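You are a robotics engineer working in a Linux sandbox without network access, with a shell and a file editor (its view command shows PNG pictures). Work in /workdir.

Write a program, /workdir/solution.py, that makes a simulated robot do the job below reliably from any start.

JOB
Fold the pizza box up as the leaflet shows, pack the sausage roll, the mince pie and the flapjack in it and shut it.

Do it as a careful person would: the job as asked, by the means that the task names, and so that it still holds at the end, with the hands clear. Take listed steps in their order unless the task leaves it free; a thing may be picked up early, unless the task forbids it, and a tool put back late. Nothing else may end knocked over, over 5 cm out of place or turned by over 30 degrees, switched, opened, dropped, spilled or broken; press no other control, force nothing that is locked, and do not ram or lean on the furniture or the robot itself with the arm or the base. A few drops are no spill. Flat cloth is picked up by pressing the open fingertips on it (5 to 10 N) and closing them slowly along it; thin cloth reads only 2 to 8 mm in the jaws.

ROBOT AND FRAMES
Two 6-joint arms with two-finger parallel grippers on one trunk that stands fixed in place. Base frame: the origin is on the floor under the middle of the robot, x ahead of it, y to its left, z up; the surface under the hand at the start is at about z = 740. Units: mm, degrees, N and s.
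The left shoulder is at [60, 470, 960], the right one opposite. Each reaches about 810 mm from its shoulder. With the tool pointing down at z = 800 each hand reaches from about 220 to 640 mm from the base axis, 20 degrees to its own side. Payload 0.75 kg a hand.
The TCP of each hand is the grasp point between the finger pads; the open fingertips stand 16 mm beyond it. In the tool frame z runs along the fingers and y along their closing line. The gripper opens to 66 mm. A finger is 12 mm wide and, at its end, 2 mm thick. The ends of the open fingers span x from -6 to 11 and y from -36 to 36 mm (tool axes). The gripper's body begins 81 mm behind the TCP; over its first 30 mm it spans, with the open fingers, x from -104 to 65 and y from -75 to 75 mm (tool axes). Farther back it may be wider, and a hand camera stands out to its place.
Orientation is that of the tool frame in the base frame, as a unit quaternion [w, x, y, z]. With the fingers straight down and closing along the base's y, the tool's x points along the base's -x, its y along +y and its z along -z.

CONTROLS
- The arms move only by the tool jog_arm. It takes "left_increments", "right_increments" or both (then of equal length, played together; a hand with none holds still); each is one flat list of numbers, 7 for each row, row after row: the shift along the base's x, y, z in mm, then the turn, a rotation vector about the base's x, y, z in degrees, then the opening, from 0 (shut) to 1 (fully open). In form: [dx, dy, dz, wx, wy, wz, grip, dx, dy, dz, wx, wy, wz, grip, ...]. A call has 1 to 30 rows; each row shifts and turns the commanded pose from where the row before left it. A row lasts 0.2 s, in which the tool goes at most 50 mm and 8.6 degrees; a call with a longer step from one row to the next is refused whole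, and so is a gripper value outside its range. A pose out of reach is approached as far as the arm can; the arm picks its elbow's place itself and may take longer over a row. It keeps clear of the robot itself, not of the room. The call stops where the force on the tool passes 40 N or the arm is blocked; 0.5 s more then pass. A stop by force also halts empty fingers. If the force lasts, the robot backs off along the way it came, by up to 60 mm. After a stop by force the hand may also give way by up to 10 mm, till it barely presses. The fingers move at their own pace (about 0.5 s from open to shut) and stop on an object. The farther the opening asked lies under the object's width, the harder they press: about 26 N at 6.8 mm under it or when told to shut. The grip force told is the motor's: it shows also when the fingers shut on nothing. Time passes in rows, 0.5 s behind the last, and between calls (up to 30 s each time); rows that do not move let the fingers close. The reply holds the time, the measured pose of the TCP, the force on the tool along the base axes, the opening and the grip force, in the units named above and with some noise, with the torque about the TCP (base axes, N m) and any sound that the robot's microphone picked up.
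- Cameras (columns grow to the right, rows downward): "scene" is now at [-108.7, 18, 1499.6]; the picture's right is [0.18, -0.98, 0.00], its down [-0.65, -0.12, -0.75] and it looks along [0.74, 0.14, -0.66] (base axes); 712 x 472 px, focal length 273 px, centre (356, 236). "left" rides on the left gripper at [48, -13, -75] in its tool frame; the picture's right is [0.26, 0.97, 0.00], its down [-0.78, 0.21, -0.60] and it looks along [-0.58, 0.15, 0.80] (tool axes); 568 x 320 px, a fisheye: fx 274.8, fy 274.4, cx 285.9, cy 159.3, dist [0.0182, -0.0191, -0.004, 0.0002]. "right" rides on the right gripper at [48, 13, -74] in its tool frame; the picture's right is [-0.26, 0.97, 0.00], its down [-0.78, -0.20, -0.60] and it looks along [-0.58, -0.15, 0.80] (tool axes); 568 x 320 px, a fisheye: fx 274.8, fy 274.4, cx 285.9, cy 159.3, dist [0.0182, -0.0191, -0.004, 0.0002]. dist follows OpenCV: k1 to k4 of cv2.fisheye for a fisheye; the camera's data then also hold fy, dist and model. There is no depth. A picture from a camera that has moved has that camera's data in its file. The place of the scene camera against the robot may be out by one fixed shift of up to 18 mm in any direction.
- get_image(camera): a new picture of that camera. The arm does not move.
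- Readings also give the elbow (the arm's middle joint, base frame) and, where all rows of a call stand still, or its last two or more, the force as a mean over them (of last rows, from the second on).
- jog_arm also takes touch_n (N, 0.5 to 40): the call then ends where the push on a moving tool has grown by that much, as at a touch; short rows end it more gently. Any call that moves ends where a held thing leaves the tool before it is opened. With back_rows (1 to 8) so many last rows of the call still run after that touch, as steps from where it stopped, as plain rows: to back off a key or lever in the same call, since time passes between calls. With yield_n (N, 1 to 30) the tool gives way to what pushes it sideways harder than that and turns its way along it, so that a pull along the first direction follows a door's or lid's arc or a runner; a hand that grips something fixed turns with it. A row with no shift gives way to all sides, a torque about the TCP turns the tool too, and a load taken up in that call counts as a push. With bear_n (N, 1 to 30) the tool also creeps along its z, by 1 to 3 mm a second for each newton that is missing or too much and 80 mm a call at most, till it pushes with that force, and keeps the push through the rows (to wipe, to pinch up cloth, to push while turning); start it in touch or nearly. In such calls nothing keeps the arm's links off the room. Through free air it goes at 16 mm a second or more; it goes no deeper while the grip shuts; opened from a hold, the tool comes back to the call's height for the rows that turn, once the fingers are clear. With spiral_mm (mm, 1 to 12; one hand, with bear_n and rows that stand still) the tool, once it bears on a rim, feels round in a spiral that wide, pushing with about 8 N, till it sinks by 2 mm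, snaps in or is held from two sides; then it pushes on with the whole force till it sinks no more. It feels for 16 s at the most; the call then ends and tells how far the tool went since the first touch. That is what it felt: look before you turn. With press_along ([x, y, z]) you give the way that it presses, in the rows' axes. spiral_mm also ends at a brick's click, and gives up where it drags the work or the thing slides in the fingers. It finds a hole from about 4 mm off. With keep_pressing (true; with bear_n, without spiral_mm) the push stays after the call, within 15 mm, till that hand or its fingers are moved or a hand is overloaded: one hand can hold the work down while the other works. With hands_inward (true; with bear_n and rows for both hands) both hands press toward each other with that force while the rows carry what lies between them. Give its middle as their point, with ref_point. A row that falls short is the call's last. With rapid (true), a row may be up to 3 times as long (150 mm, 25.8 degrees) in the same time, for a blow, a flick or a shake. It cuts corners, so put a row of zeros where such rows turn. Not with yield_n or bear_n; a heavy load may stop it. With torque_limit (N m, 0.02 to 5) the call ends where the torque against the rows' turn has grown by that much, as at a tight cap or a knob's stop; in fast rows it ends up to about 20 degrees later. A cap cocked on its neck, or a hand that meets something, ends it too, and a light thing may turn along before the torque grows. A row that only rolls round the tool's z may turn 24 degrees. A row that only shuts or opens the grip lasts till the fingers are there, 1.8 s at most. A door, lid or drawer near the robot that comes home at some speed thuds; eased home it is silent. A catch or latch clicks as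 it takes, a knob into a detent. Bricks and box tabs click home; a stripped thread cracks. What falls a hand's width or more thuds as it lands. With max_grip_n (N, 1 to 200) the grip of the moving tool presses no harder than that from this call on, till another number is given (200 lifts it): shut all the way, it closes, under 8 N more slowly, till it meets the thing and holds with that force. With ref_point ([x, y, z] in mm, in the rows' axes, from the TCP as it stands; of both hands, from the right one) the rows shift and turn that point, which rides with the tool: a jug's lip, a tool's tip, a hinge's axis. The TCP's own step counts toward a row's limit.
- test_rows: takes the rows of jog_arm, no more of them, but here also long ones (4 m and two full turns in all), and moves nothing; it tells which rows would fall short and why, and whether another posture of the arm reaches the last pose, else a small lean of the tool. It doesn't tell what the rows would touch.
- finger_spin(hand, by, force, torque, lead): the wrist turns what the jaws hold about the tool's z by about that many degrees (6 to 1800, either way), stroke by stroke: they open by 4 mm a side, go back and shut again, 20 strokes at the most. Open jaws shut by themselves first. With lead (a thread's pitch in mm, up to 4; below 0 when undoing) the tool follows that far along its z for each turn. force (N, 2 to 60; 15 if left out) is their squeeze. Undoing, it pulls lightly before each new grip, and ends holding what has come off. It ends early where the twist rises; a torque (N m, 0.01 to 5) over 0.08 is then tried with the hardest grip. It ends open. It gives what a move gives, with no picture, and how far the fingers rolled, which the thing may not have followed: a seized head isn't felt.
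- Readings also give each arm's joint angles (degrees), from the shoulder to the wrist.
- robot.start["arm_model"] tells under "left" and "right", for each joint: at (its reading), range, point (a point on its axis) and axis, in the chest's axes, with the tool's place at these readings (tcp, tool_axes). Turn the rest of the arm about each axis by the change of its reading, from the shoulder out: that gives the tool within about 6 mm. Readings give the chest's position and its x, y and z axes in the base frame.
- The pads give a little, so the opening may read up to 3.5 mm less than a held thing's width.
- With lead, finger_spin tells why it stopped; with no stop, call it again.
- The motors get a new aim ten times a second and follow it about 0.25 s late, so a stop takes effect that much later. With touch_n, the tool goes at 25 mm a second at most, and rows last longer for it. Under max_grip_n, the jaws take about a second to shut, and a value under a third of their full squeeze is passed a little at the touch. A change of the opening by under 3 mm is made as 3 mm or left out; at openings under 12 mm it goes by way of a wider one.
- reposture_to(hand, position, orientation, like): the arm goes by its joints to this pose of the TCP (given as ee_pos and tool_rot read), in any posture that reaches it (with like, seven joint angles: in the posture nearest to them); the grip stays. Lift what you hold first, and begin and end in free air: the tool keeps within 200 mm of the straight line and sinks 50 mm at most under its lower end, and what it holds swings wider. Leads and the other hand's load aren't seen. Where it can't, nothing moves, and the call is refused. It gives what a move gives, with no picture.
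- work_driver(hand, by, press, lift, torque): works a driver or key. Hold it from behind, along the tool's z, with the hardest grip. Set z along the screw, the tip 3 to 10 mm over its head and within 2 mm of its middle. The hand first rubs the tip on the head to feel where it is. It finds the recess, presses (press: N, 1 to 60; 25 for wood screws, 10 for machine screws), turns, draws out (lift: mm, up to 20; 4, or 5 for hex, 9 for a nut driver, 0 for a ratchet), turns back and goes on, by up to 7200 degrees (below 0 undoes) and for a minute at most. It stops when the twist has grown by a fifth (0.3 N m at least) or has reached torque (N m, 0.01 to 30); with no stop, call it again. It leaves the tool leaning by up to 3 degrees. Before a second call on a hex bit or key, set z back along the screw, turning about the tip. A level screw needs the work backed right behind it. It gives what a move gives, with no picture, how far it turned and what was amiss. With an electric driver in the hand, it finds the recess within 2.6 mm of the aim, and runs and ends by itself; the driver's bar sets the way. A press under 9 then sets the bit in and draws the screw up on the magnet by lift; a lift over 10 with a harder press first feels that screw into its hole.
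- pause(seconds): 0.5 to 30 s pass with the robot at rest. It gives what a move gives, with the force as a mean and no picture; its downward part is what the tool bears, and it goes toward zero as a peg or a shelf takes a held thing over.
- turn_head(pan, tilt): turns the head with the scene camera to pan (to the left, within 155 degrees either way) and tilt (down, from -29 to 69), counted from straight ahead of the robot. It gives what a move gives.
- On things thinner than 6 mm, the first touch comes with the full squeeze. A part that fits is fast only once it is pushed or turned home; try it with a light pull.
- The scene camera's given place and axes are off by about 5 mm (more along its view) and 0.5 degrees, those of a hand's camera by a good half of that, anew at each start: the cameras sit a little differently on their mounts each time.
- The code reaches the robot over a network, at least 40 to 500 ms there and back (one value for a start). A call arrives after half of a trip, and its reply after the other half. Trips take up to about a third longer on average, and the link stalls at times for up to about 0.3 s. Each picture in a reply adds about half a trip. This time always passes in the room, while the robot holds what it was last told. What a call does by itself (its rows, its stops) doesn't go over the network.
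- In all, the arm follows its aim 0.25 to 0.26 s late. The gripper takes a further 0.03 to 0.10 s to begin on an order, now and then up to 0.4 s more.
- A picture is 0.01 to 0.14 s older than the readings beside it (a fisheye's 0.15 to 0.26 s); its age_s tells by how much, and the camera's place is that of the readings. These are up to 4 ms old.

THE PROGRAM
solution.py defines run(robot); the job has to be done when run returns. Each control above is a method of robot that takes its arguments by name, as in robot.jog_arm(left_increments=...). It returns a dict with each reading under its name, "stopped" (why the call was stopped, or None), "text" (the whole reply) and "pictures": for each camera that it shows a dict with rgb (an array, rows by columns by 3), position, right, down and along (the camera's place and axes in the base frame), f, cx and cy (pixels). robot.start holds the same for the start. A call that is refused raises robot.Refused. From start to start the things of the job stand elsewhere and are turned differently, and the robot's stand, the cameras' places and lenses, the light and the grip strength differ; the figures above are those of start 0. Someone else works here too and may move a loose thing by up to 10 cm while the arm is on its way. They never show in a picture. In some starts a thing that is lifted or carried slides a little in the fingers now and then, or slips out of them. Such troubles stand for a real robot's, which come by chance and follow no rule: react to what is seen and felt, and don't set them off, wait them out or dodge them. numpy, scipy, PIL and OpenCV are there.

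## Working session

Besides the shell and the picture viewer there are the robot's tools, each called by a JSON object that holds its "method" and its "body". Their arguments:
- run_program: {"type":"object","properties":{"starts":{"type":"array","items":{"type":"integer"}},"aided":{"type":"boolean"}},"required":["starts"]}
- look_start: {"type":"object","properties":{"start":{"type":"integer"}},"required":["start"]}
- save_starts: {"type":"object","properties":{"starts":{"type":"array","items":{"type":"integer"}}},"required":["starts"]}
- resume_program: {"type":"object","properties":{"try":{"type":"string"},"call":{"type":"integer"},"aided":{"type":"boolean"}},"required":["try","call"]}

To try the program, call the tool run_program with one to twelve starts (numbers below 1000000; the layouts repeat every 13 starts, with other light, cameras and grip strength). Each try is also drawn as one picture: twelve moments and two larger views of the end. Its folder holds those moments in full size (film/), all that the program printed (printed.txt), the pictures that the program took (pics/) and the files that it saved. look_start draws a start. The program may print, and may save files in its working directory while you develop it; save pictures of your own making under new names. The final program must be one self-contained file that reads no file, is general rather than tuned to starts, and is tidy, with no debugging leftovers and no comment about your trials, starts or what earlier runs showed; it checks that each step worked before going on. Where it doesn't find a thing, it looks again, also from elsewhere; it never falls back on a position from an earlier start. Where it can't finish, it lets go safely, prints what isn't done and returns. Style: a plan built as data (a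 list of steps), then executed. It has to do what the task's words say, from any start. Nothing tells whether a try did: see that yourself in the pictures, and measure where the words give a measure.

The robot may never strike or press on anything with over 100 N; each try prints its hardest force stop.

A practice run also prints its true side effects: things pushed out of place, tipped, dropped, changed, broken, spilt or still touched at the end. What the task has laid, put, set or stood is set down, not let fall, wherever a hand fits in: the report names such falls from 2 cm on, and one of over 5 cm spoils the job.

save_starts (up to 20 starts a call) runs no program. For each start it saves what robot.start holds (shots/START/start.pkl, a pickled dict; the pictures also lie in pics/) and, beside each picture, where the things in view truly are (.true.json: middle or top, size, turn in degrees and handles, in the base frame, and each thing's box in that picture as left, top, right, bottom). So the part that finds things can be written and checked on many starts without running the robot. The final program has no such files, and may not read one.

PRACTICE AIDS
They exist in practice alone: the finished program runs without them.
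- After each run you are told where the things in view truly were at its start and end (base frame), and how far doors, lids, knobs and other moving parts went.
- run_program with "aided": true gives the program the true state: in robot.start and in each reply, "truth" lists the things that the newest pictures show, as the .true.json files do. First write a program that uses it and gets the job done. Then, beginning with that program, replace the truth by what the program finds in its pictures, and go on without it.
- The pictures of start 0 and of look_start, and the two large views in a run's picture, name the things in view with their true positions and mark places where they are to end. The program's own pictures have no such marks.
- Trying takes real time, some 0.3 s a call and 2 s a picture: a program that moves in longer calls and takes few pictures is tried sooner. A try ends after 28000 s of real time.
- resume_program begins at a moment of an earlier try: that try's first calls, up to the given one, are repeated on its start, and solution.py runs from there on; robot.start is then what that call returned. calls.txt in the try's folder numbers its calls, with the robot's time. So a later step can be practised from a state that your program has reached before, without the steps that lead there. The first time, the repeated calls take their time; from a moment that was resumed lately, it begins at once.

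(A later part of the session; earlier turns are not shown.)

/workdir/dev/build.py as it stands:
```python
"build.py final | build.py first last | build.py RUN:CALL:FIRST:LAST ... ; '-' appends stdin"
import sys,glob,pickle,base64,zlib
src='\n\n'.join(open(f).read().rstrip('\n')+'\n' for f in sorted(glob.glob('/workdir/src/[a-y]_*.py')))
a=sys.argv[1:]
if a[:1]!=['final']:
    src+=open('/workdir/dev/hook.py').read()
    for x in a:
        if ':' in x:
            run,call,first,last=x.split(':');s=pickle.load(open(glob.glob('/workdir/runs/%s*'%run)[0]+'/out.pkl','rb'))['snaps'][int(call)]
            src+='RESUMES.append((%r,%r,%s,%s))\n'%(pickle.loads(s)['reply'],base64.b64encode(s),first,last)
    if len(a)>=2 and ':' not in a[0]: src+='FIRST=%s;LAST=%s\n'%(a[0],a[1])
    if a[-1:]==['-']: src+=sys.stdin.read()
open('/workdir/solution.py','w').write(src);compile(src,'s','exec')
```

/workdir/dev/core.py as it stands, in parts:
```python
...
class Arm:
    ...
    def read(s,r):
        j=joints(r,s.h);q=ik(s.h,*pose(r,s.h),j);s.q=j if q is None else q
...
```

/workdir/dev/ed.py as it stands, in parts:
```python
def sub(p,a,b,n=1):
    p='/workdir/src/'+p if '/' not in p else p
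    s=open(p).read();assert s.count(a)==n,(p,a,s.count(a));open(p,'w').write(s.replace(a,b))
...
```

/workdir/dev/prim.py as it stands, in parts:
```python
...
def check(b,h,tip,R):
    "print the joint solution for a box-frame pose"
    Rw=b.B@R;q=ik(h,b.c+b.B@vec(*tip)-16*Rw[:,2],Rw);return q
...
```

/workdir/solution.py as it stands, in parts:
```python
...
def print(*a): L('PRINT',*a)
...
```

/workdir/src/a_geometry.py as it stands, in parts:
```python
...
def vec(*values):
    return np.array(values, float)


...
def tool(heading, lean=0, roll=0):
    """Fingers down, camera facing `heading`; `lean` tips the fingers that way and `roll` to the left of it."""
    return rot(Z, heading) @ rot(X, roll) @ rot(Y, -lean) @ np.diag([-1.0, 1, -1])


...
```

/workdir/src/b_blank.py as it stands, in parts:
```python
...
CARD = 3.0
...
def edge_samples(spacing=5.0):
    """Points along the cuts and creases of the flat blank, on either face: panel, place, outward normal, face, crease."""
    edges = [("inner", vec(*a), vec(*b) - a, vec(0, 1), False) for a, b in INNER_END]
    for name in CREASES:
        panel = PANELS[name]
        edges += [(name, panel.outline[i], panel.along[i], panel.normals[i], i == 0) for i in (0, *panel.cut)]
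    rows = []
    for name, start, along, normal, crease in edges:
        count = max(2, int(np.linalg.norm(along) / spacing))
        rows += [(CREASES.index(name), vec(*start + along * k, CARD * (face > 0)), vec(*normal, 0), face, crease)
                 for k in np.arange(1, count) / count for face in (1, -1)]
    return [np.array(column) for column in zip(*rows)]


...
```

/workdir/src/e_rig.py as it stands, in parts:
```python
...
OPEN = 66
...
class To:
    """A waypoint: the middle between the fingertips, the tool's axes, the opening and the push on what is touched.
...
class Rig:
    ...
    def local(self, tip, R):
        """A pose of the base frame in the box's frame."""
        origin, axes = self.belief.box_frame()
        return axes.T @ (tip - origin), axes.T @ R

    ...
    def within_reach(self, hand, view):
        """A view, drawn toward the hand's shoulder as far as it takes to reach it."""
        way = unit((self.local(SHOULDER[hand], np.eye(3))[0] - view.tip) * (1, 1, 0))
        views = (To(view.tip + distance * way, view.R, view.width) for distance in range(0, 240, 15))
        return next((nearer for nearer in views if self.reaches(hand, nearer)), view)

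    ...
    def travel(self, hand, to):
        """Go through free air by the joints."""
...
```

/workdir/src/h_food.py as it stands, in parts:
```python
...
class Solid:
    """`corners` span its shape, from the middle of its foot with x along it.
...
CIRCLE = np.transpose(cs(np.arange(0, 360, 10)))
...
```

```bash
cd /workdir; cat src/g_lid.py src/h_food.py
```

```text
# ---------------------------------------------------------------- leaflet 6 to 8: back wall, wings, flap
# The lid's `slope` is the sum of the back wall's and the lid's creases: 0 lying flat, 180 shut.

OVER_LID = {"left": To(vec(0, 170, 170), tool(-90, 25), OPEN), "right": To(vec(-90, -290, 230), tool(50, 20), OPEN)}


def lid_now(rig):
    return rig.belief["back"], rig.belief["back"] + rig.belief["lid"]


def on_lid(back, slope, distance):
    """The point on the lid's middle line at a distance from its hinge."""
    return vec(0, -86.6, CARD / 2) + 45.1 * swing(-Y, back)[0] + distance * swing(-Y, slope)[0]


def grip_front(rig):
    rig.travel("left", To(FRONT_GRIP + 80 * Z, FRONT_AXES, 40))
    rig.move(left=[To(FRONT_GRIP), To(width=0), wait(), To(push=-12 * Z, rows=2)], grip=200)
    if not 5 < rig.width("left") < 12:
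        raise Trouble("the front wall is not in the fingers")


def free_front(rig):
    rig.move(left=[To(push=ZERO), To(width=40), wait(), To(FRONT_GRIP + 90 * Z)])


def slide_tray(rig, spot):
    """Slide the tray over the table by its front wall."""
    rig.travel("right", To(*rig.local(vec(330, -420, 1000), tool(50, 20)), OPEN))
    grip_front(rig)
    rig.move(left=[To(push=ZERO), *slid(rig, spot, FRONT_GRIP, FRONT_AXES), wait()])
    rig.belief.expect("box", spot, vec(5, 5, 3))
    free_front(rig)


def raise_back(rig):
    """Tip the tray so that a finger gets under the lid's end, stand the lid up on the back wall and hold it there."""
    R, edge = tool(0, 10, 25), vec(0, 88, 0)

    def behind(back, bend, distance=177, force=0):
        inward = swing(-Y, back + bend)[1]
        return finger(on_lid(back, back + bend, distance) - 2 * inward, R, -Y, push=force * inward)

    def tipped(angle, force):
        return To(edge + rot(X, -angle) @ (FRONT_GRIP - edge), rot(X, -angle) @ FRONT_AXES, push=-force * Z, rows=3)

    start = max(8, lid_now(rig)[1] - 8)
    rig.travel("right", To(behind(start, 0, 235).tip + 100 * Z, R, OPEN))
    grip_front(rig)
    rig.move(left=tipped(12 if start < 15 else 0, 3))
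    rig.move(right=[behind(start - 1, 0, 230), wait(), behind(start, 0, 173)])
    rig.move(left=[tipped(0, 3), To(push=-15 * Z)])
    rig.move(right=[*(behind(0.9 * a, 0.1 * a, 175, 1) for a in np.arange(start + 5, 97, 5)),
                    behind(87, 20, force=1), behind(88, 27, force=1)])
    rig.hold(30)
    rig.move(right=[*(behind(40 + 48 * k, 10 + 17 * k) for k in np.linspace(0.9, 0, 8)),
                    behind(45, 0, 240), behind(50, 0, 255)])
    free_front(rig)


def wing_grip(s, back, slope, bend, width, slant=12, distance=120, push=ZERO):
    """Fingers that come down along the lid and hold a wing, bent by `bend`, by its faces."""
    along, inward = swing(-Y, slope)
    c, sn = cs(bend)
    wing, normal = s * c * X + sn * inward, c * inward - s * sn * X
    R = frame(-cs(slant)[0] * along - cs(slant)[1] * wing, normal, wing)
    return To(on_lid(back, slope, distance) + 77 * s * X + 21 * wing, R, width, push)


def pinch(rig, hand, name):
    rig.move(**{hand: [To(width=0), wait()]})
    if rig.width(hand) < 0.8:
        raise Trouble(f"the fingers missed the {name}")


def fold_wing(rig, side):
    name, (back, slope) = side + " wing", lid_now(rig)

    def grip(bend, width=0):
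        return wing_grip(SIDES[side], back, slope, bend, width)

    rig.travel("right", drawn_back(grip(60, OPEN), 120))
    grip_front(rig)
    rig.move(right=[drawn_back(grip(40, OPEN), 70), wait(), grip(40, OPEN)])
    pinch(rig, "right", name)
    rig.move(right=[*map(grip, np.linspace(50, 115, 8)), wait(3), *map(grip, (100, 85, 60)), To(width=40), wait(),
                    drawn_back(grip(60, 40), 120)])
    free_front(rig)


def fold_flap(rig):
    back, slope = lid_now(rig)

    def grip(bend, width=0, lower=0.0):
        spot = on_lid(back - 0.6 * lower, slope - lower, 162.3) + 14 * swing(-Y, slope - lower + bend)[0]
        return To(spot, tool(0, 5, 90 - slope + lower - bend), width)

    start = rig.belief["flap"]
    rig.travel("right", drawn_back(grip(start, OPEN), 90))
    grip_front(rig)
    rig.move(right=grip(start, OPEN))
    pinch(rig, "right", "flap")
    rig.move(right=[grip(a, 0, a / 115 * (slope - 35)) for a in np.linspace(start + 10, 115, 12)]
             + [grip(90, 0, slope - 40), grip(60, 0, -5), To(width=40), wait(), drawn_back(grip(60, 40), 70)])
    free_front(rig)


def crease_flap(rig):
    """Pinch the flap flat against the lid for a while, so that it stays bent past square and finds its way in."""
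    rest_back, rest = lid_now(rig)

    def astride(slope, skew, width=OPEN, push=0.0, pull=0.0, bias=0.0):
        """One finger on the lid's outside, the other on the flap's, their closing line `skew` off the lid's normal."""
        along, inward = swing(-Y, slope)
        back = np.interp(slope, (rest - 20, rest, 100), (rest_back - 18, rest_back, 87))
        closing = cs(skew)[1] * along + cs(skew)[0] * inward
        return To(on_lid(back, slope, 134) - 1.5 * inward + width / 2 * closing, tool(0, 5, 90 - slope + skew + bias),
                  width, push * inward + pull * along)

    def squeezed(bend):
        c, s = cs(bend)
        gap = vec(28 + 27 * c + 1.5 * s, 1.5 + 27 * s - 1.5 * c)
        slope, push, bias = (np.interp(bend, (100, 170), ends) for ends in ((100, 85), (1.2, 0.5), (0, 12)))
        return astride(slope, min(np.degrees(np.arctan2(*gap)), 90 - bend / 2), np.hypot(*gap), push,
                       np.interp(bend, (70, 120), (0, 1.5)), bias)

    low = rest - 8
    rig.travel("right", drawn_back(astride(low, low - 38), 80))
    grip_front(rig)
    rig.move(right=[astride(a, a - 38, push=1.5 * (a - low) / (100 - low)) for a in np.linspace(low, 100, 12)]
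             + [wait(), *map(squeezed, range(55, 177, 5))])
    pinch(rig, "right", "flap")
    rig.hold(30)
    rig.move(right=[astride(85, np.interp(w, (10, OPEN), (0, 45)), w) for w in np.linspace(12, OPEN, 10)]
             + [astride(a, a - 40) for a in np.linspace(85, low, 6)] + [drawn_back(astride(low, low - 40), 80)])
    free_front(rig)
# ---------------------------------------------------------------- the bakes and their board

@dataclass
class Solid:
    """`corners` span its shape, from the middle of its foot with x along it.

    A bake has its `spot` in the box, and is gripped with the fingers at a `lean`.
    """
    name: str
    corners: np.ndarray
    spot: np.ndarray = None
    lean: float = 0

    @property
    def size(self):
        return np.ptp(self.corners, axis=0)

    @property
    def round(self):
        return abs(self.size[0] - self.size[1]) < 5

    def outline(self, turn, eye):
        """Points on the outline that is seen from `eye`, and its direction there."""
        corners = self.corners @ rot(Z, turn).T
        rays, across = corners - eye, np.linalg.svd(eye[None])[2][1:]
        ring = corners[cv2.convexHull(np.float32(rays @ across.T / (rays @ eye)[:, None] * 1e5), returnPoints=False)[:, 0]]
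        sides = np.roll(ring, -1, 0) - ring
        ends = np.cumsum(np.linalg.norm(sides, axis=1))
        way = (np.arange(48) + 0.5) / 48 * ends[-1]
        side = np.searchsorted(ends, way)
        return ring[side] + sides[side] - (ends[side] - way)[:, None] * unit(sides[side]), unit(sides[side])

    def predict(self, picture, place):
        points, along = self.outline(place[3], picture.position - place[:3])
        pixels, normals, slope = picture.project_edges(place[:3] + points, along)
        return pixels, normals, np.c_[slope, np.radians(np.cross(points, slope) @ Z)]

    def fit(self, pictures, place, doubt, height_doubt=3):
        """Fit the place (x, y and z of the foot, turn)."""
        return fit_edges(pictures, self.predict, place, np.diag(vec(doubt, doubt, height_doubt, doubt) ** 2))


CIRCLE = np.transpose(cs(np.arange(0, 360, 10)))
ARCH = [(19 * c, 5 + (17 if s > 0 else 5) * s) for c, s in np.sign(CIRCLE) * np.abs(CIRCLE) ** 0.8]
BAKES = [Solid("sausage roll", vec(*((x, y, z) for x in (-38.5, 38.5) for y, z in ARCH)), vec(32, -29, CARD), 20),
         Solid("mince pie", vec(*((r * c, r * s, z) for r, z in ((20, 0), (27.5, 20)) for c, s in CIRCLE)),
              vec(0, 39, CARD), 10),
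         Solid("flapjack", vec(*product((-34.5, 34.5), (-17.5, 17.5), (0, 17.5))), vec(-32, -30, CARD), 20)]
BOARD = Solid("board", vec(*product((-80, 80), (-130, 130), (0, 8))))
SOFT_GRIP = 4


def sightings(rig, solid, camera, middle, extent, count):
    """A new picture, and the places (x, y, z, turn) around `middle` where it most likely shows a solid."""
    rig.hold(0.6)
    picture, grain = rig.picture(camera, card_only=False), 4 + solid.size.max() // 80
    spots = middle + np.mgrid[-extent:extent:grain, -extent:extent:grain, :1].reshape(3, -1).T
    spots = spots[spots[:, 0] > 200]
    eye = picture.position - spots.mean(0)
    scores, turns = picture.search(lambda turn: solid.outline(turn, eye), spots,
                                   [0] if solid.round else range(0, 180, 6),
                                   0.7 * grain * picture.data["f"] / np.linalg.norm(eye))
    return picture, [vec(x, y, middle[2], turn) for x, y, turn in best_places(spots, scores, turns, count, 45)]


def find_board(rig):
    park(rig, "left")
    for pan, tilt in ((0, 54), (20, 54), (10, 45)):
        rig.call("turn_head", pan=pan, tilt=tilt)
        scene, places = sightings(rig, BOARD, "scene", vec(380, 220, TABLE), 300, 3)
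        best = max((BOARD.fit([scene], place, 8, 1) for place in places), key=lambda fit: fit.score)
        if best.share > 0.68:
            rig.board = best.state
            return


def clearance(rig, spot):
    """How near the board the box would lie at a spot, folded as it is now."""
    edges = visible_edges(dict(zip(CREASES, rig.belief.state[BENDS])), 1000 * Z)[1]
    points = (edges @ rot(Z, spot[2]).T + vec(*spot[:2], 0) - rig.board[:3]) @ rot(Z, rig.board[3])
    return (np.abs(points) - BOARD.size / 2)[:, :2].max(1).min()


# ---------------------------------------------------------------- packing

def over(rig, bake, place, height):
    """The left hand's open fingers astride a bake. Higher up they keep back, so that the camera sees all of it."""
    toward = np.degrees(np.arctan2(*(place[:3] - SHOULDER["left"])[1::-1]))
    heading = toward if bake.round else toward + wrap(place[3] - toward, 180)
    back = max(0, 0.8 * height - 22) * rot(Z, heading) @ X
    return To(*rig.local(place[:3] + height * Z - back, tool(heading, bake.lean)), OPEN)


def inspect(rig, bake, place, doubt, scene=(), rivals=()):
    """Where the left hand's camera sees this bake near a place; None if it doesn't, or a rival fits better."""
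    rig.hold(0.6)
    pictures = [rig.picture("left", card_only=False), *scene]
    own, *others = (kind.fit(pictures, place, doubt) for kind in (bake, *rivals))
    return own.state if own.share > 0.63 and all(own.score >= other.score for other in others) else None


def find_bake(rig, bake):
    """Search from the head, failing that from the hand, and check the likeliest places from close above."""
    board, box = rig.board[:3] + 6 * Z, rig.belief.box_frame()[0] + CARD * Z
    for middle in (None, board, box, (board + box) / 2):
        if middle is None:
            park(rig, "left")
            scene, places = sightings(rig, bake, "scene", board, 260, 5)
        else:
            rig.travel("left", rig.within_reach("left", To(*rig.local(middle + vec(-110, 60, 160), tool(-30, 10)), OPEN)))
            places = sightings(rig, bake, "left", middle, 150, 3)[1]
        for place in places:
            view = over(rig, bake, place, 100)
            if rig.reaches("left", view):
                rig.travel("left", view)
                place = inspect(rig, bake, place, 8, [scene] if middle is None else [], BAKES)
                if place is not None:
                    return place
    raise Trouble(f"the {bake.name} is not seen")


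def note_if_packed(rig, bake, place):
    """Count a bake as packed if it lies on the base, near its place and clear of where the lid's wings and flap go."""
    if place is not None:
        foot, R = rig.local(place[:3], rot(Z, place[3]))
        if np.abs(foot + bake.corners @ R.T)[:, :2].max() < 73 and np.linalg.norm(foot - bake.spot) < 14:
            rig.packed.add(bake.name)
    return bake.name in rig.packed


def holds(rig, bake):
    return abs(rig.width("left") + 3 - bake.size[1]) < 7


def carry(rig, bake, goal):
    """Take the held bake to a goal, keeping low except over the box, and set it down."""
    tip, R = rig.pose("left")

    def on_way(share, rows=1):
        xy = (tip + share * (goal.tip - tip))[:2]
        return To(vec(*xy, np.interp(np.abs(xy).max(), (145, 170), (64, 46))),
                  from_rotvec(share * rotvec(goal.R @ R.T)) @ R, rows=rows)

    rig.move(left=[on_way(0, 4), *map(on_way, np.linspace(0.05, 1, 20)), wait()], step=20, carrying=True)
    if not holds(rig, bake):
        raise Trouble(f"the {bake.name} has slipped")
    rig.move(left=[To(goal.tip + 15 * Z, rows=4), wait(), To(goal.tip, rows=3), wait()], step=20, carrying=True)
    rig.move(left=[To(width=min(OPEN, rig.width("left") + 10)), wait(3), To(goal.tip + 60 * Z, rows=4)])


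def pack(rig, bake):
    """Take a bake softly and set it down in its place; if something is in the way, put it back."""
    place = find_bake(rig, bake)
    if note_if_packed(rig, bake, place):
        return
    rig.move(left=[over(rig, bake, place, 48), wait()])
    place = inspect(rig, bake, place, 4)
    if place is None:
        raise Trouble(f"the {bake.name} has moved")
    grasp = over(rig, bake, place, 6)
    rig.move(left=[To(grasp.tip + 42 * Z, grasp.R, min(OPEN, bake.size[1] + 20), rows=2), wait(),
                   To(grasp.tip, rows=5), wait()])
    rig.move(left=[To(width=0), wait(6)], grip=SOFT_GRIP)
    if not holds(rig, bake):
        raise Trouble(f"the fingers missed the {bake.name}")
    try:
        carry(rig, bake, To(bake.spot + 5 * Z, tool(-90, bake.lean)))
    except Trouble:
        if holds(rig, bake):
            carry(rig, bake, grasp)
        raise
    rig.move(left=To(bake.spot + vec(0, 58, 100), width=OPEN, rows=4), grip=200)
    origin, axes = rig.belief.box_frame()
    note_if_packed(rig, bake, inspect(rig, bake, vec(*origin + axes @ bake.spot, rig.belief["box"][2] + 90), 6))
```

```bash
cd /workdir; cat src/i_shut.py src/y_plan.py; cat dev/hook.py; cat dev/ed.py
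```

```text
# ---------------------------------------------------------------- leaflet 9: shutting

OVER_SHUT = {"left": To(vec(-20, 190, 150), tool(-80, 20), OPEN), "right": To(vec(-90, -170, 190), tool(50, 15), OPEN)}


def tuck_wings(rig):
    """Lower the lid while the left hand holds the near wing in and the right presses on the far one and the lid."""
    rest_back, rest = lid_now(rig)

    def back(slope):
        return np.interp(slope, (rest, 108), (rest_back, 90))

    def spring(slope):
        """The force that holds the lid down."""
        return np.interp(slope, (55, 95, 180), (0, 1.5, 7.8)) * swing(-Y, slope)[1]

    def far(slope, bend, push=ZERO, clear=0, lift=0):
        along, inward = swing(-Y, slope)
        (c, s), (cr, sr) = cs(bend), cs(24)
        ck, sk = cs(np.interp(slope, (30, 110, 160), (82, 30, -20)))
        R = frame(ck * (cr * inward - sr * X) - sk * along, cr * X + sr * inward, -along)
        spot = on_lid(back(slope), slope, 118) + (77 + 24 * c / s) * X + (24 - lift) * inward
        return finger(spot + (1.5 + clear) * (s * X - c * inward), R, X, push=push)

    def near(slope, bend, width=0, push=ZERO):
        return wing_grip(-1, back(slope), slope, bend, width, 32, 122, push)

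    upright, start = max(86, rest), far(rest, 57, clear=8, lift=35)
    rig.travel("right", To(start.tip + 110 * swing(-Y, rest)[0], start.R, OPEN))
    rig.travel("left", drawn_back(near(upright, 57, 44), 110))
    rig.move(right=[start, wait(), *(far(a, 57, 0.6 * spring(a), 4) for a in np.linspace(rest, upright, 6)), wait()])
    rig.move(left=[drawn_back(near(upright, 57, 44), 50), wait(), near(upright, 57, 44), wait()])
    pinch(rig, "left", "near wing")
    left, right = [], []
    for slope in np.arange(upright + 2, 145, 2):
        bend = np.interp(slope, (upright, 124, 134, 144), (57, 100, 100, 92))
        squeeze = 0.12 * (bend - 57) * X
        rearward = -np.interp(slope, (86, 95, 120, 150), (0, 2.5, 2.5, 0)) * swing(-Y, slope)[0]
        left.append(near(slope, bend, 0, 0.3 * spring(slope) + rearward + squeeze))
        right.append(far(slope, bend, 0.7 * spring(slope) - squeeze))
    rig.move(left=left, right=right)
    away = drawn_back(near(144, 90, 7), 45)
    rig.move(left=[near(144, 90, 7), wait(), away, To(away.tip + vec(-20, 50, 10))],
             right=[far(144, 100, spring(144), 8), wait(3)])
    rig.move(right=[*(far(a, 100, 0.8 * spring(a), 8) for a in (147, 150, 153, 156, 156)),
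                    far(156, 100, 0.5 * spring(156), 10, -2), To(far(156, 100, clear=25).tip + 45 * Z, push=ZERO)])


def press_lid(rig):
    """Press the lid home; its flap slides in behind the front wall."""
    R, slope = tool(-90, 20), lid_now(rig)[1]

    def on_top(slope, force):
        inward = swing(-Y, slope)[1]
        return To(on_lid(90, slope, 135) - 3 * inward, R, 40, force * inward)

    rig.travel("left", To(on_top(slope - 15, 0).tip + 40 * Z, R, 40))
    rig.move(left=[on_top(slope - 15, 0), wait(), *(on_top(a, 5) for a in np.arange(slope - 10, 170, 4)),
                   *(on_top(a, 9) for a in (171, 174, 177, 180)), wait(4)])
    rig.lift("left")
# ---------------------------------------------------------------- the plan

@dataclass
class Step:
    """`act(rig, *args)` is done with the box at one of `spots` (x, y, turn); the outcome is seen from `views`.

    `bends` gives, for each crease that the step works on, the least angle that will do and the usual one.
    `check` tells whatever else has to hold. If a step that is not `vital` fails, the job goes on without it.
    `primed` names a crease that the step before has started; that is done over if the crease stays flat.
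    """
    name: str
    act: callable
    args: tuple = ()
    spots: list = ()
    views: dict = None
    bends: dict = field(default_factory=dict)
    check: callable = lambda rig: True
    tries: int = 4
    vital: bool = True
    primed: str = None

    def done(self, rig):
        return self.check(rig) and all(not least or rig.belief[name] >= least for name, (least, _) in self.bends.items())


def packed(bake):
    return lambda rig: bake.name in rig.packed


def upright(side):
    """A side that is bent far enough to stay upright has had its ears pushed outward."""
    return {f"{side} side": (83.5 + 2.5 * SIDES[side], 86), f"{side} front ear": (0, -30), f"{side} back ear": (0, -30)}


def known(doubt, *names):
    return lambda rig: max(map(rig.belief.doubt, names)) < doubt


PRISE_SPOTS = [(388, -58, 0), (380, -177, 10)]
SIDE_SPOTS = {"near": [(404, -55, 0), (392, -175, 10)], "far": [(380, -55, 0), (390, -175, 10)]}
FRONT_SPOTS = [(380, -55, 0), (358, -55, 0)]
LID_SPOTS = [(385, 27, 0), (358, 27, 0)]
SHUT_SPOTS = [(360, -25, -10)]
LOCKED = {"front": (78, 89), "top": (0, 81), "inner": (0, 98),
          **{f"{side} {part}": (0, 90) for side in SIDES for part in ("side", "front ear")}}
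TUCKED = {"back": (80, 90), "lid": (55, 68), "near wing": (0, 87), "far wing": (0, 87)}

PLAN = [
    Step("find the blank", find_blank, check=known(20, "box"), tries=2),
    Step("calibrate the arms on it", calibrate, views=OVER_TRAY, check=known(0.7, *HANDS)),
    Step("find the board with the bakes", find_board, check=lambda rig: rig.board is not None, tries=2),
    Step("prise the near side up", prise_side, (), PRISE_SPOTS, OVER_NEAR, {"near side": (9, 15)}, tries=6),
    Step("fold the near side", fold_side, ("near",), SIDE_SPOTS["near"], OVER_TRAY, upright("near"),
         tries=6, primed="near side"),
    Step("start the far side's crease", tip_far_side, (), SIDE_SPOTS["far"], OVER_TRAY, {"far side": (9, 13)}),
    Step("fold the far side", fold_side, ("far",), SIDE_SPOTS["far"], OVER_TRAY, upright("far"),
         tries=6, primed="far side"),
    *(Step(f"fold the {side} front ear in", fold_ear, (side, "front", sweep), FRONT_SPOTS, OVER_TRAY,
           {f"{side} front ear": (65, 82), f"{side} side": (0, 82)}) for side, sweep in (("near", 117), ("far", 133))),
    Step("start the front wall's crease", tip_front, (), FRONT_SPOTS, OVER_TRAY, {"front": (6, 10)}),
    Step("fold the front wall up", raise_front, (), FRONT_SPOTS, OVER_TRAY, {"front": (30, 45)},
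         tries=6, primed="front"),
    Step("crease the wall top", crease_inner, (), FRONT_SPOTS, OVER_TRAY,
         {"front": (0, 48), "top": (0, 28), "inner": (0, 12)}, lambda rig: rolled_over(rig) > 22),
    Step("roll the inner wall over the ears", lock_front, (), FRONT_SPOTS, OVER_TRAY, LOCKED,
         lambda rig: rolled_over(rig) > 160),
    Step("click its tabs home", seat_tabs, (), FRONT_SPOTS, OVER_TRAY, check=lambda rig: rig.clicks >= 2, tries=2,
         vital=False),
    *(Step(f"fold the {side} back ear in", fold_ear, (side, "back", sweep), LID_SPOTS, OVER_TRAY,
           {f"{side} back ear": (70, 90)}) for side, sweep in (("near", 116), ("far", 128))),
    Step("fold the back wall up", raise_back, (), LID_SPOTS, OVER_LID, {"back": (32, 44), "lid": (0, 13)}),
    *(Step(f"fold the {side} wing in", fold_wing, (side,), LID_SPOTS, OVER_LID, {f"{side} wing": (48, 56)})
      for side in ("far", "near")),
    Step("fold the flap in", fold_flap, (), LID_SPOTS, OVER_LID, {"flap": (45, 57), "back": (0, 44)}),
    Step("crease the flap past square", crease_flap, (), LID_SPOTS, OVER_LID, {"flap": (90, 104), "back": (0, 44)},
         lambda rig: rig.belief["flap"] > 102 - 3 * rig.attempt),
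    *(Step(f"pack the {bake.name}", pack, (bake,), LID_SPOTS, OVER_LID, check=packed(bake)) for bake in BAKES),
    Step("lower the lid with its wings inside", tuck_wings, (), SHUT_SPOTS, OVER_LID, TUCKED),
    Step("press the lid shut", press_lid, (), (), OVER_SHUT, {"lid": (0, 90)},
         lambda rig: lid_now(rig)[1] > 175),
]


def let_go(rig):
    """Open the fingers and take both hands straight up."""
    for hand in HANDS:
        tip, R = rig.pose(hand)
        try:
            rig.move(**{hand: [To(tip, R, push=ZERO, rows=2), To(width=min(OPEN, rig.width(hand) + 20), rows=3), wait(),
                               To(tip + max(20, 130 - tip[2]) * Z)]}, grip=200)
        except Trouble as trouble:
            print(f"The {hand} hand did not get clear: {trouble}")


def bring(rig, spots):
    """Slide the box to the first of the spots that is clear of the board, turning it by 22 degrees at a time."""
    spot = max(spots, key=lambda spot: min(10, clearance(rig, spot)), default=None)
    for _ in range(7):
        if spot is None or is_at(rig, spot):
            return
        way = vec(*(spot - rig.belief["box"])[:2], offset(rig, spot)[1])
        stage = rig.belief["box"] + way * 22 / max(22, abs(way[2]))
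        (slide_tray if rolled_over(rig) > 160 else drag_blank)(rig, stage)
        rig.look(OVER_LID if rig.belief["back"] > 10 else OVER_TRAY)


def try_once(rig, step):
    def act():
        bring(rig, step.spots)
        step.act(rig, *step.args)

    def look():
        if step.views:
            rig.look(step.views, {name: usual for name, (_, usual) in step.bends.items()})

    for part in (act, look):
        try:
            part()
        except Trouble as trouble:
            print(f"{step.name}: {trouble}")
            let_go(rig)


def carry_out(rig, step, before):
    """Try a step until it is seen to be done."""
    for rig.attempt in range(step.tries):
        if step.done(rig):
            return True
        if step.primed and rig.attempt in (2, 4) and rig.belief[step.primed] < 25:
            try_once(rig, before)
        try_once(rig, step)
    return step.done(rig)


def run(robot):
    rig, undone = Rig(robot), []
    for number, step in enumerate(PLAN):
        if carry_out(rig, step, PLAN[number - 1]):
            continue
        let_go(rig)
        undone += PLAN[number:] if step.vital else [step]
        if step.vital:
            break
    print("Not done: " + "; ".join(step.name for step in undone) if undone else "The box is folded, packed and shut.")

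# ======== dev only
import pickle,sys,io,base64,copy,traceback
np.set_printoptions(precision=1,suppress=True,linewidth=200)
TN={'front':'front wall','top':'wall top','inner':'inner wall','back':'back wall','lid':'lid','flap':'lid flap','near side':'right side','far side':'left side','near front ear':'right front ear','far front ear':'left front ear','near back ear':'right back ear','far back ear':'left back ear','near wing':'right lid wing','far wing':'left lid wing'}
AB={n:''.join(w[0] for w in n.split()) if ' ' in n else n[:2] for n in TN}
class D: n=0;truth={};log=[];looks=[];snaps={};moves=[];pics=[];fresh=set();prev={};heard=''
def L(*a): D.log.append(' '.join(str(x) for x in a))
def tnow(n): return D.truth.get('pizza box '+TN[n],{}).get('now')
def tang(all=False):
    out=[]
    for n in TN:
        v=tnow(n)
        if v is not None and D.truth['pizza box '+TN[n]]['t']==D.tn and (abs(v-D.prev.get(n,0))>=2.5 or all and abs(v)>=2): out.append('%s=%.0f'%(AB[n],v));D.prev[n]=v
    return ' '.join(out)
def tbox():
    b=D.truth.get('pizza box')
    if not b: return vec(0,0,0,0)
    y=wrap(b['yaw']-180)
    for k in('front wall','back wall'):
        t=D.truth.get('pizza box '+k)
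        if t and t['t']==b['t']: y+=wrap(np.degrees(np.arctan2(t['axis'][1],t['axis'][0]))-y,180)/2;break
    return vec(*b['centre'][:2],y,b.get('tilt',0))
D.tn=0;D.b0=vec(0,0,0,0);D.shift=None
_call,_move,_look,_update,_pic=Rig.call,Rig.move,Rig.look,Belief.update,Rig.picture
def where():
    f=sys._getframe(2);names=[]
    while f and f.f_code.co_name not in('carry_out','run','exp','act','try_once'):
        if f.f_code.co_name not in('move_','look_','call_','update_','<lambda>'): names.append(f.f_code.co_name)
        f=f.f_back
    return '<'.join(n[:9] for n in names[:2])
def call_(s,c,**k):
    D.n+=1
    try: r=_call(s,c,**k)
    except Trouble as e: L('#%d REFUSED'%D.n,c,e);raise
    if 'truth' in r:
        D.tn=D.n
        for t in r['truth']: D.truth[t['name']]=dict(t,t=D.n)
    ex=[l for l in r['text'].split('\n') if l.strip() and not l.startswith(('t:','left_','right_','chest','head pan','left joints allow','right joints allow','stops so far','taken'))]
    if ex: L('  #%d'%D.n,' / '.join(ex)[:220])
    if c in('jog_arm','reposture_to','pause'): D.moves.append(dict(n=D.n,c=c,**{h:dict(q=read_joints(r,h),qa=a.joints.copy(),way=a.way.copy(),cmd=a.commanded,push=a.push,F=r[h+'_force']) for h,a in s.arms.items()}))
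    if c=='pause' and k['seconds']>5: L('#%d held'%D.n,tang())
    return r
def move_(s,step=30,grip=None,carrying=False,**p):
    try: _move(s,step,grip,carrying,**p)
    finally:
        w=where();B=s.belief.box_frame()[1];d=tbox()-D.b0;a=tang()
        if not w.startswith(('travel','lift')):
          for h in p:
            t=s.pose(h)[0];arm=s.arms[h];i=lambda v:','.join('%.0f'%x for x in v)
            L('#%d'%D.n,w,h[0],'(%s) e(%s) F(%s) w%.1f'%(i(t),i(t-s.local(arm.tip,arm.R)[0]),i(B.T@vec(*s.reply[h+'_force'])),s.width(h)),'b(%s)'%i(d) if np.abs(d).max()>2.5 else '',a);a=''
        elif a: L('#%d'%D.n,w,a)
def pic_(s,cam,card_only=True):
    p=_pic(s,cam,card_only);p.reply={k:v for k,v in s.reply.items() if k not in('pictures','truth','text')};p.n=D.n
    import cv2
    p.rec=dict(cam=cam,n=D.n,data={k:v for k,v in p.data.items() if k!='rgb'},png=cv2.imencode('.png',np.ascontiguousarray(p.data['rgb']))[1],reply=p.reply,state=s.belief.state.copy(),truth={k:v for k,v in D.truth.items() if v['t']==D.n});D.pics.append(p.rec);return p
def update_(s,pics,g):
    if not pics: return False
    pre=(s.state.copy(),s.covariance.copy());D.fits=[]
    ok=_update(s,pics,g);f=max(D.fits,key=lambda f:f.score)
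    fresh={n:tnow(n) for n in TN if tnow(n) is not None and D.truth['pizza box '+TN[n]]['t']>=pics[0].n};tb=tbox();D.b0=tb
    D.looks.append(dict(n=D.n,pics=[p.n for p in pics],pre=pre,guesses=g,post=(f.state.copy(),f.covariance.copy()),ok=ok,truth=fresh,box=tb,where=where()))
    est=dict(zip(CREASES,f.state[BENDS]));d=f.state[:3]-tb[:3]
    L('#%d LOOK'%D.n,where(),'ok' if ok else 'BAD','%.0f%%/%.0f%%/%d'%(f.share*100,f.worst*100,f.count),f.state[:3].round(),'d',d,' '.join('%s=%.0f/%s'%(AB[n],v,'%.0f'%fresh[n] if n in fresh else '~%.0f'%(tnow(n) or 0)) for n,v in est.items() if n in g or abs(v-fresh.get(n,v))>5))
    return ok
_fe=fit_edges;D.fits=[]
def fit_edges(*a): f=_fe(*a);D.fits.append(f);return f
_inspect=inspect
def inspect(rig,bake,place,*a):
    D.fits=[];r=_inspect(rig,bake,place,*a);f=D.fits[0];t=D.truth.get(bake.name);off=rig.belief['box'][:2]-tbox()[:2]
    L('#%d INSPECT'%D.n,bake.name,'ok' if r is not None else 'BAD',' '.join('%.0f%%:%.0f'%(f.share*100,f.score) for f in D.fits),f.state.round(),'from',(f.state-place).round(),'err',None if not t else vec(*(f.state[:2]-off-t['centre'][:2]),f.state[2]-t['foot_top_z'][0],wrap(f.state[3]-t['yaw'],180)),'tilt',t and t.get('tilt'));return r
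Rig.call,Rig.move,Belief.update,Rig.picture=call_,move_,update_,pic_
def snap(rig):
    D.snaps[D.n]=pickle.dumps(dict(state=rig.belief.state,cov=rig.belief.covariance,arms={h:{k:v for k,v in a.__dict__.items() if k!='belief'} for h,a in rig.arms.items()},extra={k:v for k,v in rig.__dict__.items() if k not in('robot','reply','belief','arms')},reply={k:v for k,v in rig.reply.items() if k not in('pictures','truth')},n=D.n,truth=D.truth))
def restore(rig,b):
    d=pickle.loads(base64.b64decode(b));rig.belief.state,rig.belief.covariance=d['state'],d['cov'];rig.__dict__.update(d['extra']);rig.packed=set(rig.packed);rig.worked|={n for n in CREASES if abs(rig.belief[n])>2};rig.reply=d['reply'];D.n=d['n'];D.truth=d['truth'];D.b0=tbox()
    for h,a in rig.arms.items(): a.__dict__.update(d['arms'][h])
_carry=carry_out
def carry_out(rig,step,before):
    n0=D.n;cnt=[0];act=step.act
    def counted(*a): cnt[0]+=1;return act(*a)
    L('== #%d %s t=%s'%(D.n,step.name,rig.reply.get('t')));snap(rig);step=copy.copy(step);step.act=counted
    ok=_carry(rig,step,before);D.sum.append('%s%s'%(cnt[0],'' if ok else 'X'));return ok
_run=run;D.sum=[];_print=print
def print(*a): L('PRINT',*a)
RESUME=None;FIRST=0;LAST=None;RESUMES=[]
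_init=Rig.__init__
def init_(s,robot):
    if RESUME: robot.start=dict(pickle.loads(base64.b64decode(RESUME))['reply'],**{k:v for k,v in robot.start.items() if k!='text'})
    _init(s,robot);D.rig=s
    if RESUME: restore(s,RESUME)
Rig.__init__=init_
def run(robot):
    global PLAN,RESUME,FIRST,LAST
    if RESUMES:
        key=lambda r:np.r_[r['left_ee_pos'],r['right_ee_pos'],r['t']]
        _,RESUME,FIRST,LAST=min(RESUMES,key=lambda r:np.abs(key(r[0])-key(robot.start)).sum())
    PLAN=PLAN[FIRST:LAST]
    try:
        if 'exp' in globals(): exp(Rig(robot))
        else: _run(robot)
    except Exception: L(traceback.format_exc());_print('CRASH',traceback.format_exc()[-300:])
    finally:
        L('== #%d end t=%s'%(D.n,D.rig.reply.get('t')),tang(True));snap(D.rig);_print(' '.join(D.sum))
        open('log.txt','w').write('\n'.join(D.log)+'\n');pickle.dump(dict(looks=D.looks,snaps=D.snaps,moves=D.moves,pics=D.pics),open('out.pkl','wb'))
def sub(p,a,b,n=1):
    p='/workdir/src/'+p if '/' not in p else p
    s=open(p).read();assert s.count(a)==n,(p,a,s.count(a));open(p,'w').write(s.replace(a,b))
def between(p,a,b,new):
    p='/workdir/src/'+p if '/' not in p else p
    s=open(p).read();i=s.index(a);j=len(s) if b is None else s.index(b,i);open(p,'w').write(s[:i]+new+s[j:])
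```

```bash
cd /workdir; python dev/build.py final; awk 'length>120{print FILENAME":"FNR": "length}' src/*.py; python - <<'E'
import ast,re,collections
src=open('/workdir/solution.py').read();t=ast.parse(src)
names=collections.Counter(re.findall(r'[A-Za-z_]\w*',src))
for n in ast.walk(t):
    if isinstance(n,(ast.FunctionDef,ast.ClassDef)) and names[n.name]<2: print('unused def',n.name)
    if isinstance(n,ast.Name) and isinstance(n.ctx,ast.Store) and names[n.id]<2: print('unused name',n.id,n.lineno)
    if isinstance(n,ast.alias) and names[(n.asname or n.name)]<2: print('unused import',n.name)
for f in ast.walk(t):
    if isinstance(f,ast.FunctionDef):
        loads={n.id for n in ast.walk(f) if isinstance(n,ast.Name) and isinstance(n.ctx,ast.Load)}
        for n in ast.walk(f):
            if isinstance(n,ast.Name) and isinstance(n.ctx,ast.Store) and n.id not in loads and n.id!='_': print('unused local',f.name,n.id)
        for a in f.args.args:
            if a.arg not in loads and a.arg!='self': print('unused arg',f.name,a.arg)
E
python -m pyflakes solution.py 2>&1 | head; wc solution.py
```

```text
src/b_blank.py:73: 122
src/h_food.py:26: 123
src/h_food.py:110: 122
src/y_plan.py:23: 121
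unused def __getitem__
python3.13: No module named pyflakes
 1572  9578 72742 solution.py
```

```bash
cd /workdir; python - <<'E'
exec(open('dev/ed.py').read())
sub('b_blank.py','"""Points along the cuts and creases of the flat blank, on either face: panel, place, outward normal, face, crease."""','"""Points along the blank\'s cuts and creases, on either face: panel, place, outward normal, face, is a crease."""')
sub('h_food.py','''        ring = corners[cv2.convexHull(np.float32(rays @ across.T / (rays @ eye)[:, None] * 1e5), returnPoints=False)[:, 0]]
''','''        projected = np.float32(rays @ across.T / (rays @ eye)[:, None] * 1e5)
        ring = corners[cv2.convexHull(projected, returnPoints=False)[:, 0]]
''')
sub('h_food.py','''            rig.travel("left", rig.within_reach("left", To(*rig.local(middle + vec(-110, 60, 160), tool(-30, 10)), OPEN)))
''','''            view = To(*rig.local(middle + vec(-110, 60, 160), tool(-30, 10)), OPEN)
            rig.travel("left", rig.within_reach("left", view))
''')
sub('h_food.py','''         Solid("mince pie", vec(*((r * c, r * s, z) for r, z in ((20, 0), (27.5, 20)) for c, s in CIRCLE)),
              vec(0, 39, CARD), 10),''','''         Solid("mince pie", vec(*((r * c, r * s, z) for r, z in ((20, 0), (27.5, 20)) for c, s in CIRCLE)),
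               vec(0, 39, CARD), 10),''')
sub('y_plan.py','''        return self.check(rig) and all(not least or rig.belief[name] >= least for name, (least, _) in self.bends.items())
''','''        bent = all(rig.belief[name] >= least for name, (least, _) in self.bends.items() if least)
        return bent and self.check(rig)
''')
E
awk 'length>120{print FILENAME":"FNR": "length}' src/*.py; cat dev/dry2.py | head -60; python dev/build.py 0 None; for l in 0 12; do timeout 250 python dev/dry2.py $l 2>&1 | tail -3; done
```

```text
exec(open('/workdir/dev/lib.py').read())
HULL=np.array([*product(np.linspace(-104,65,5),np.linspace(-75,75,5),(-81,-111)),*product((-8,12),(-38,38),(16,)),*product((-22,30),(-65,65),(-58,))])
class Fake:
    class Refused(Exception): pass
    def __init__(s):
        s.q={h:inverse(h,vec(350,-200*MIRROR[h],1000),tool(0)) for h in HANDS};s.p={h:forward(h,s.q[h]) for h in HANDS};s.w={h:66 for h in HANDS};s.t=0;s.start=s.rep();s.reset()
    def reset(s): s.st={h:[999,999,0,0,0,999] for h in HANDS}
    def rep(s):
        r=dict(stopped=None,text='',heard='click, click',t=s.t)
        for h in HANDS:
            p,R=s.p[h];x,y,z,w=Rotation.from_matrix(R).as_quat();r.update({h+'_ee_pos':p,h+'_tool_rot':[w,x,y,z],h+'_joint angles':np.insert(s.q[h],2,0),h+'_width':max(s.w[h],s.minw),h+'_force':[0,0,20],h+'_ft_torque':[0,-.3,0]})
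        return r
    minw=2
    def go(s,h,p,R,jump=False,like=None):
        q=inverse(h,p,R,s.q[h] if like is None else like)
        if q is None: print('   cmd unreachable',h,p);return
        st=s.st[h];m=np.minimum(q-LOWEST,HIGHEST-q)
        if m.min()<st[0]: st[0]=m.min();st[4]=m.argmin()+1
        st[1]=min(st[1],q[4]);st[3]=max(st[3],np.linalg.norm(p-199.75*R[:,2]-SHOULDER[h]))
        if not jump: st[2]=max(st[2],np.abs(q-s.q[h]).max())
        s.q[h]=q;s.p[h]=p,R;P=p+HULL@R.T;st[5]=min(st[5],np.maximum(P[:,0]-188,P[:,2]-833).min())
    def jog_arm(s,**k):
        for h in HANDS:
            rows=np.reshape(k.get(h+'_increments',[]),(-1,7));s.t+=len(rows)*.2
            for r in rows: s.go(h,s.p[h][0]+r[:3],from_rotvec(r[3:6])@s.p[h][1]);s.w[h]=r[6]*66
        return s.rep()
    def reposture_to(s,hand,position,orientation,like):
        w,x,y,z=orientation;s.go(hand,vec(*position),Rotation.from_quat([x,y,z,w]).as_matrix(),True,np.delete(like,2));s.t+=2;return s.rep()
    def pause(s,seconds): s.t+=seconds;return s.rep()
    def turn_head(s,**k): return s.rep()
def look(s,views,bent=None):
    for h,to in views.items():
        to=s.within_reach(h,to)
        if s.reaches(h,to): s.travel(h,to)
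        else: print('   view unreachable',h,to.tip)
    for n,v in (bent or {}).items(): s.belief.expect(n,v,1)
Belief.update=lambda *a:True;Rig.pictures=lambda s,v:look(s,v) or [];Rig.look=look;Rig.locate=lambda *a:True;Rig.picture=lambda *a:None
LAY={'0':((434,-53,-12),(487,295,-12)),'12':((407,-197,-52),(581,84,-24)),'8':((351,0,9),(357,294,-77)),'2':((429,-110,21),(495,308,-14)),'5':((440,51,8),(364,348,-83)),'7':((468,-74,7),(431,324,-20))}
BOX,BRD=LAY[sys.argv[1]]
def find_bake(rig,bake):
    p=vec(*BRD[:2],748,BRD[2]);p[:3]+=rot(Z,BRD[2])@Y*85*(BAKES.index(bake)-1);rig.travel('left',over(rig,bake,p,100));rig.robot.minw=bake.size[1]-3;return p
def inspect(rig,bake,place,*a): return place
_gf=grip_front
def grip_front(rig): rig.robot.minw=8;_gf(rig)
if __name__=='__main__':
    f=Fake();rig=Rig(f);rig.belief.expect('box',BOX,1);rig.board=vec(*BRD[:2],740,BRD[2])
    if 'dry_setup' in globals(): dry_setup(rig)
    for i,step in enumerate(PLAN):
        f.reset()
        if step.act is find_board: continue
        try: bring(rig,step.spots);step.act(rig,*step.args);step.views and rig.look(step.views,{n:v[1] for n,v in step.bends.items()})
        except Trouble as e: print('   TROUBLE',e)
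        print(i,step.name[:22].ljust(22),rig.belief['box'].round(),'c%.0f'%clearance(rig,rig.belief['box']),*['%s: lim %.0f(j%d) q5 %.0f st %.0f r %.0f dk %.0f'%(h[0],v[0],v[4],*v[1:4],v[5]) for h,v in f.st.items() if v[0]<999])
23 pack the flapjack      [385.  27.   0.] c51 l: lim 21(j2) q5 17 st 6 r 501 dk 89 r: lim 51(j3) q5 53 st 0 r 322 dk 137
24 lower the lid with its [360. -25. -10.] c118 l: lim 8(j6) q5 26 st 12 r 522 dk 44 r: lim 18(j2) q5 58 st 7 r 541 dk 122
25 press the lid shut     [360. -25. -10.] c118 l: lim 25(j2) q5 47 st 5 r 537 dk 95 r: lim 57(j3) q5 51 st 0 r 347 dk 100
23 pack the flapjack      [358.  27.   0.] c11 l: lim 9(j2) q5 35 st 5 r 565 dk 62 r: lim 48(j3) q5 54 st 0 r 307 dk 137
24 lower the lid with its [360. -25. -10.] c6 l: lim 8(j6) q5 26 st 12 r 522 dk 44 r: lim 18(j2) q5 58 st 7 r 541 dk 122
25 press the lid shut     [360. -25. -10.] c6 l: lim 25(j2) q5 47 st 5 r 537 dk 95 r: lim 57(j3) q5 51 st 0 r 347 dk 100
```

```bash
cd /workdir; python dev/build.py final; mkdir -p dev/versions; cp solution.py dev/versions/final_v1.py; grep -n "pickle\|open(" solution.py; nproc
```

```text
2
```

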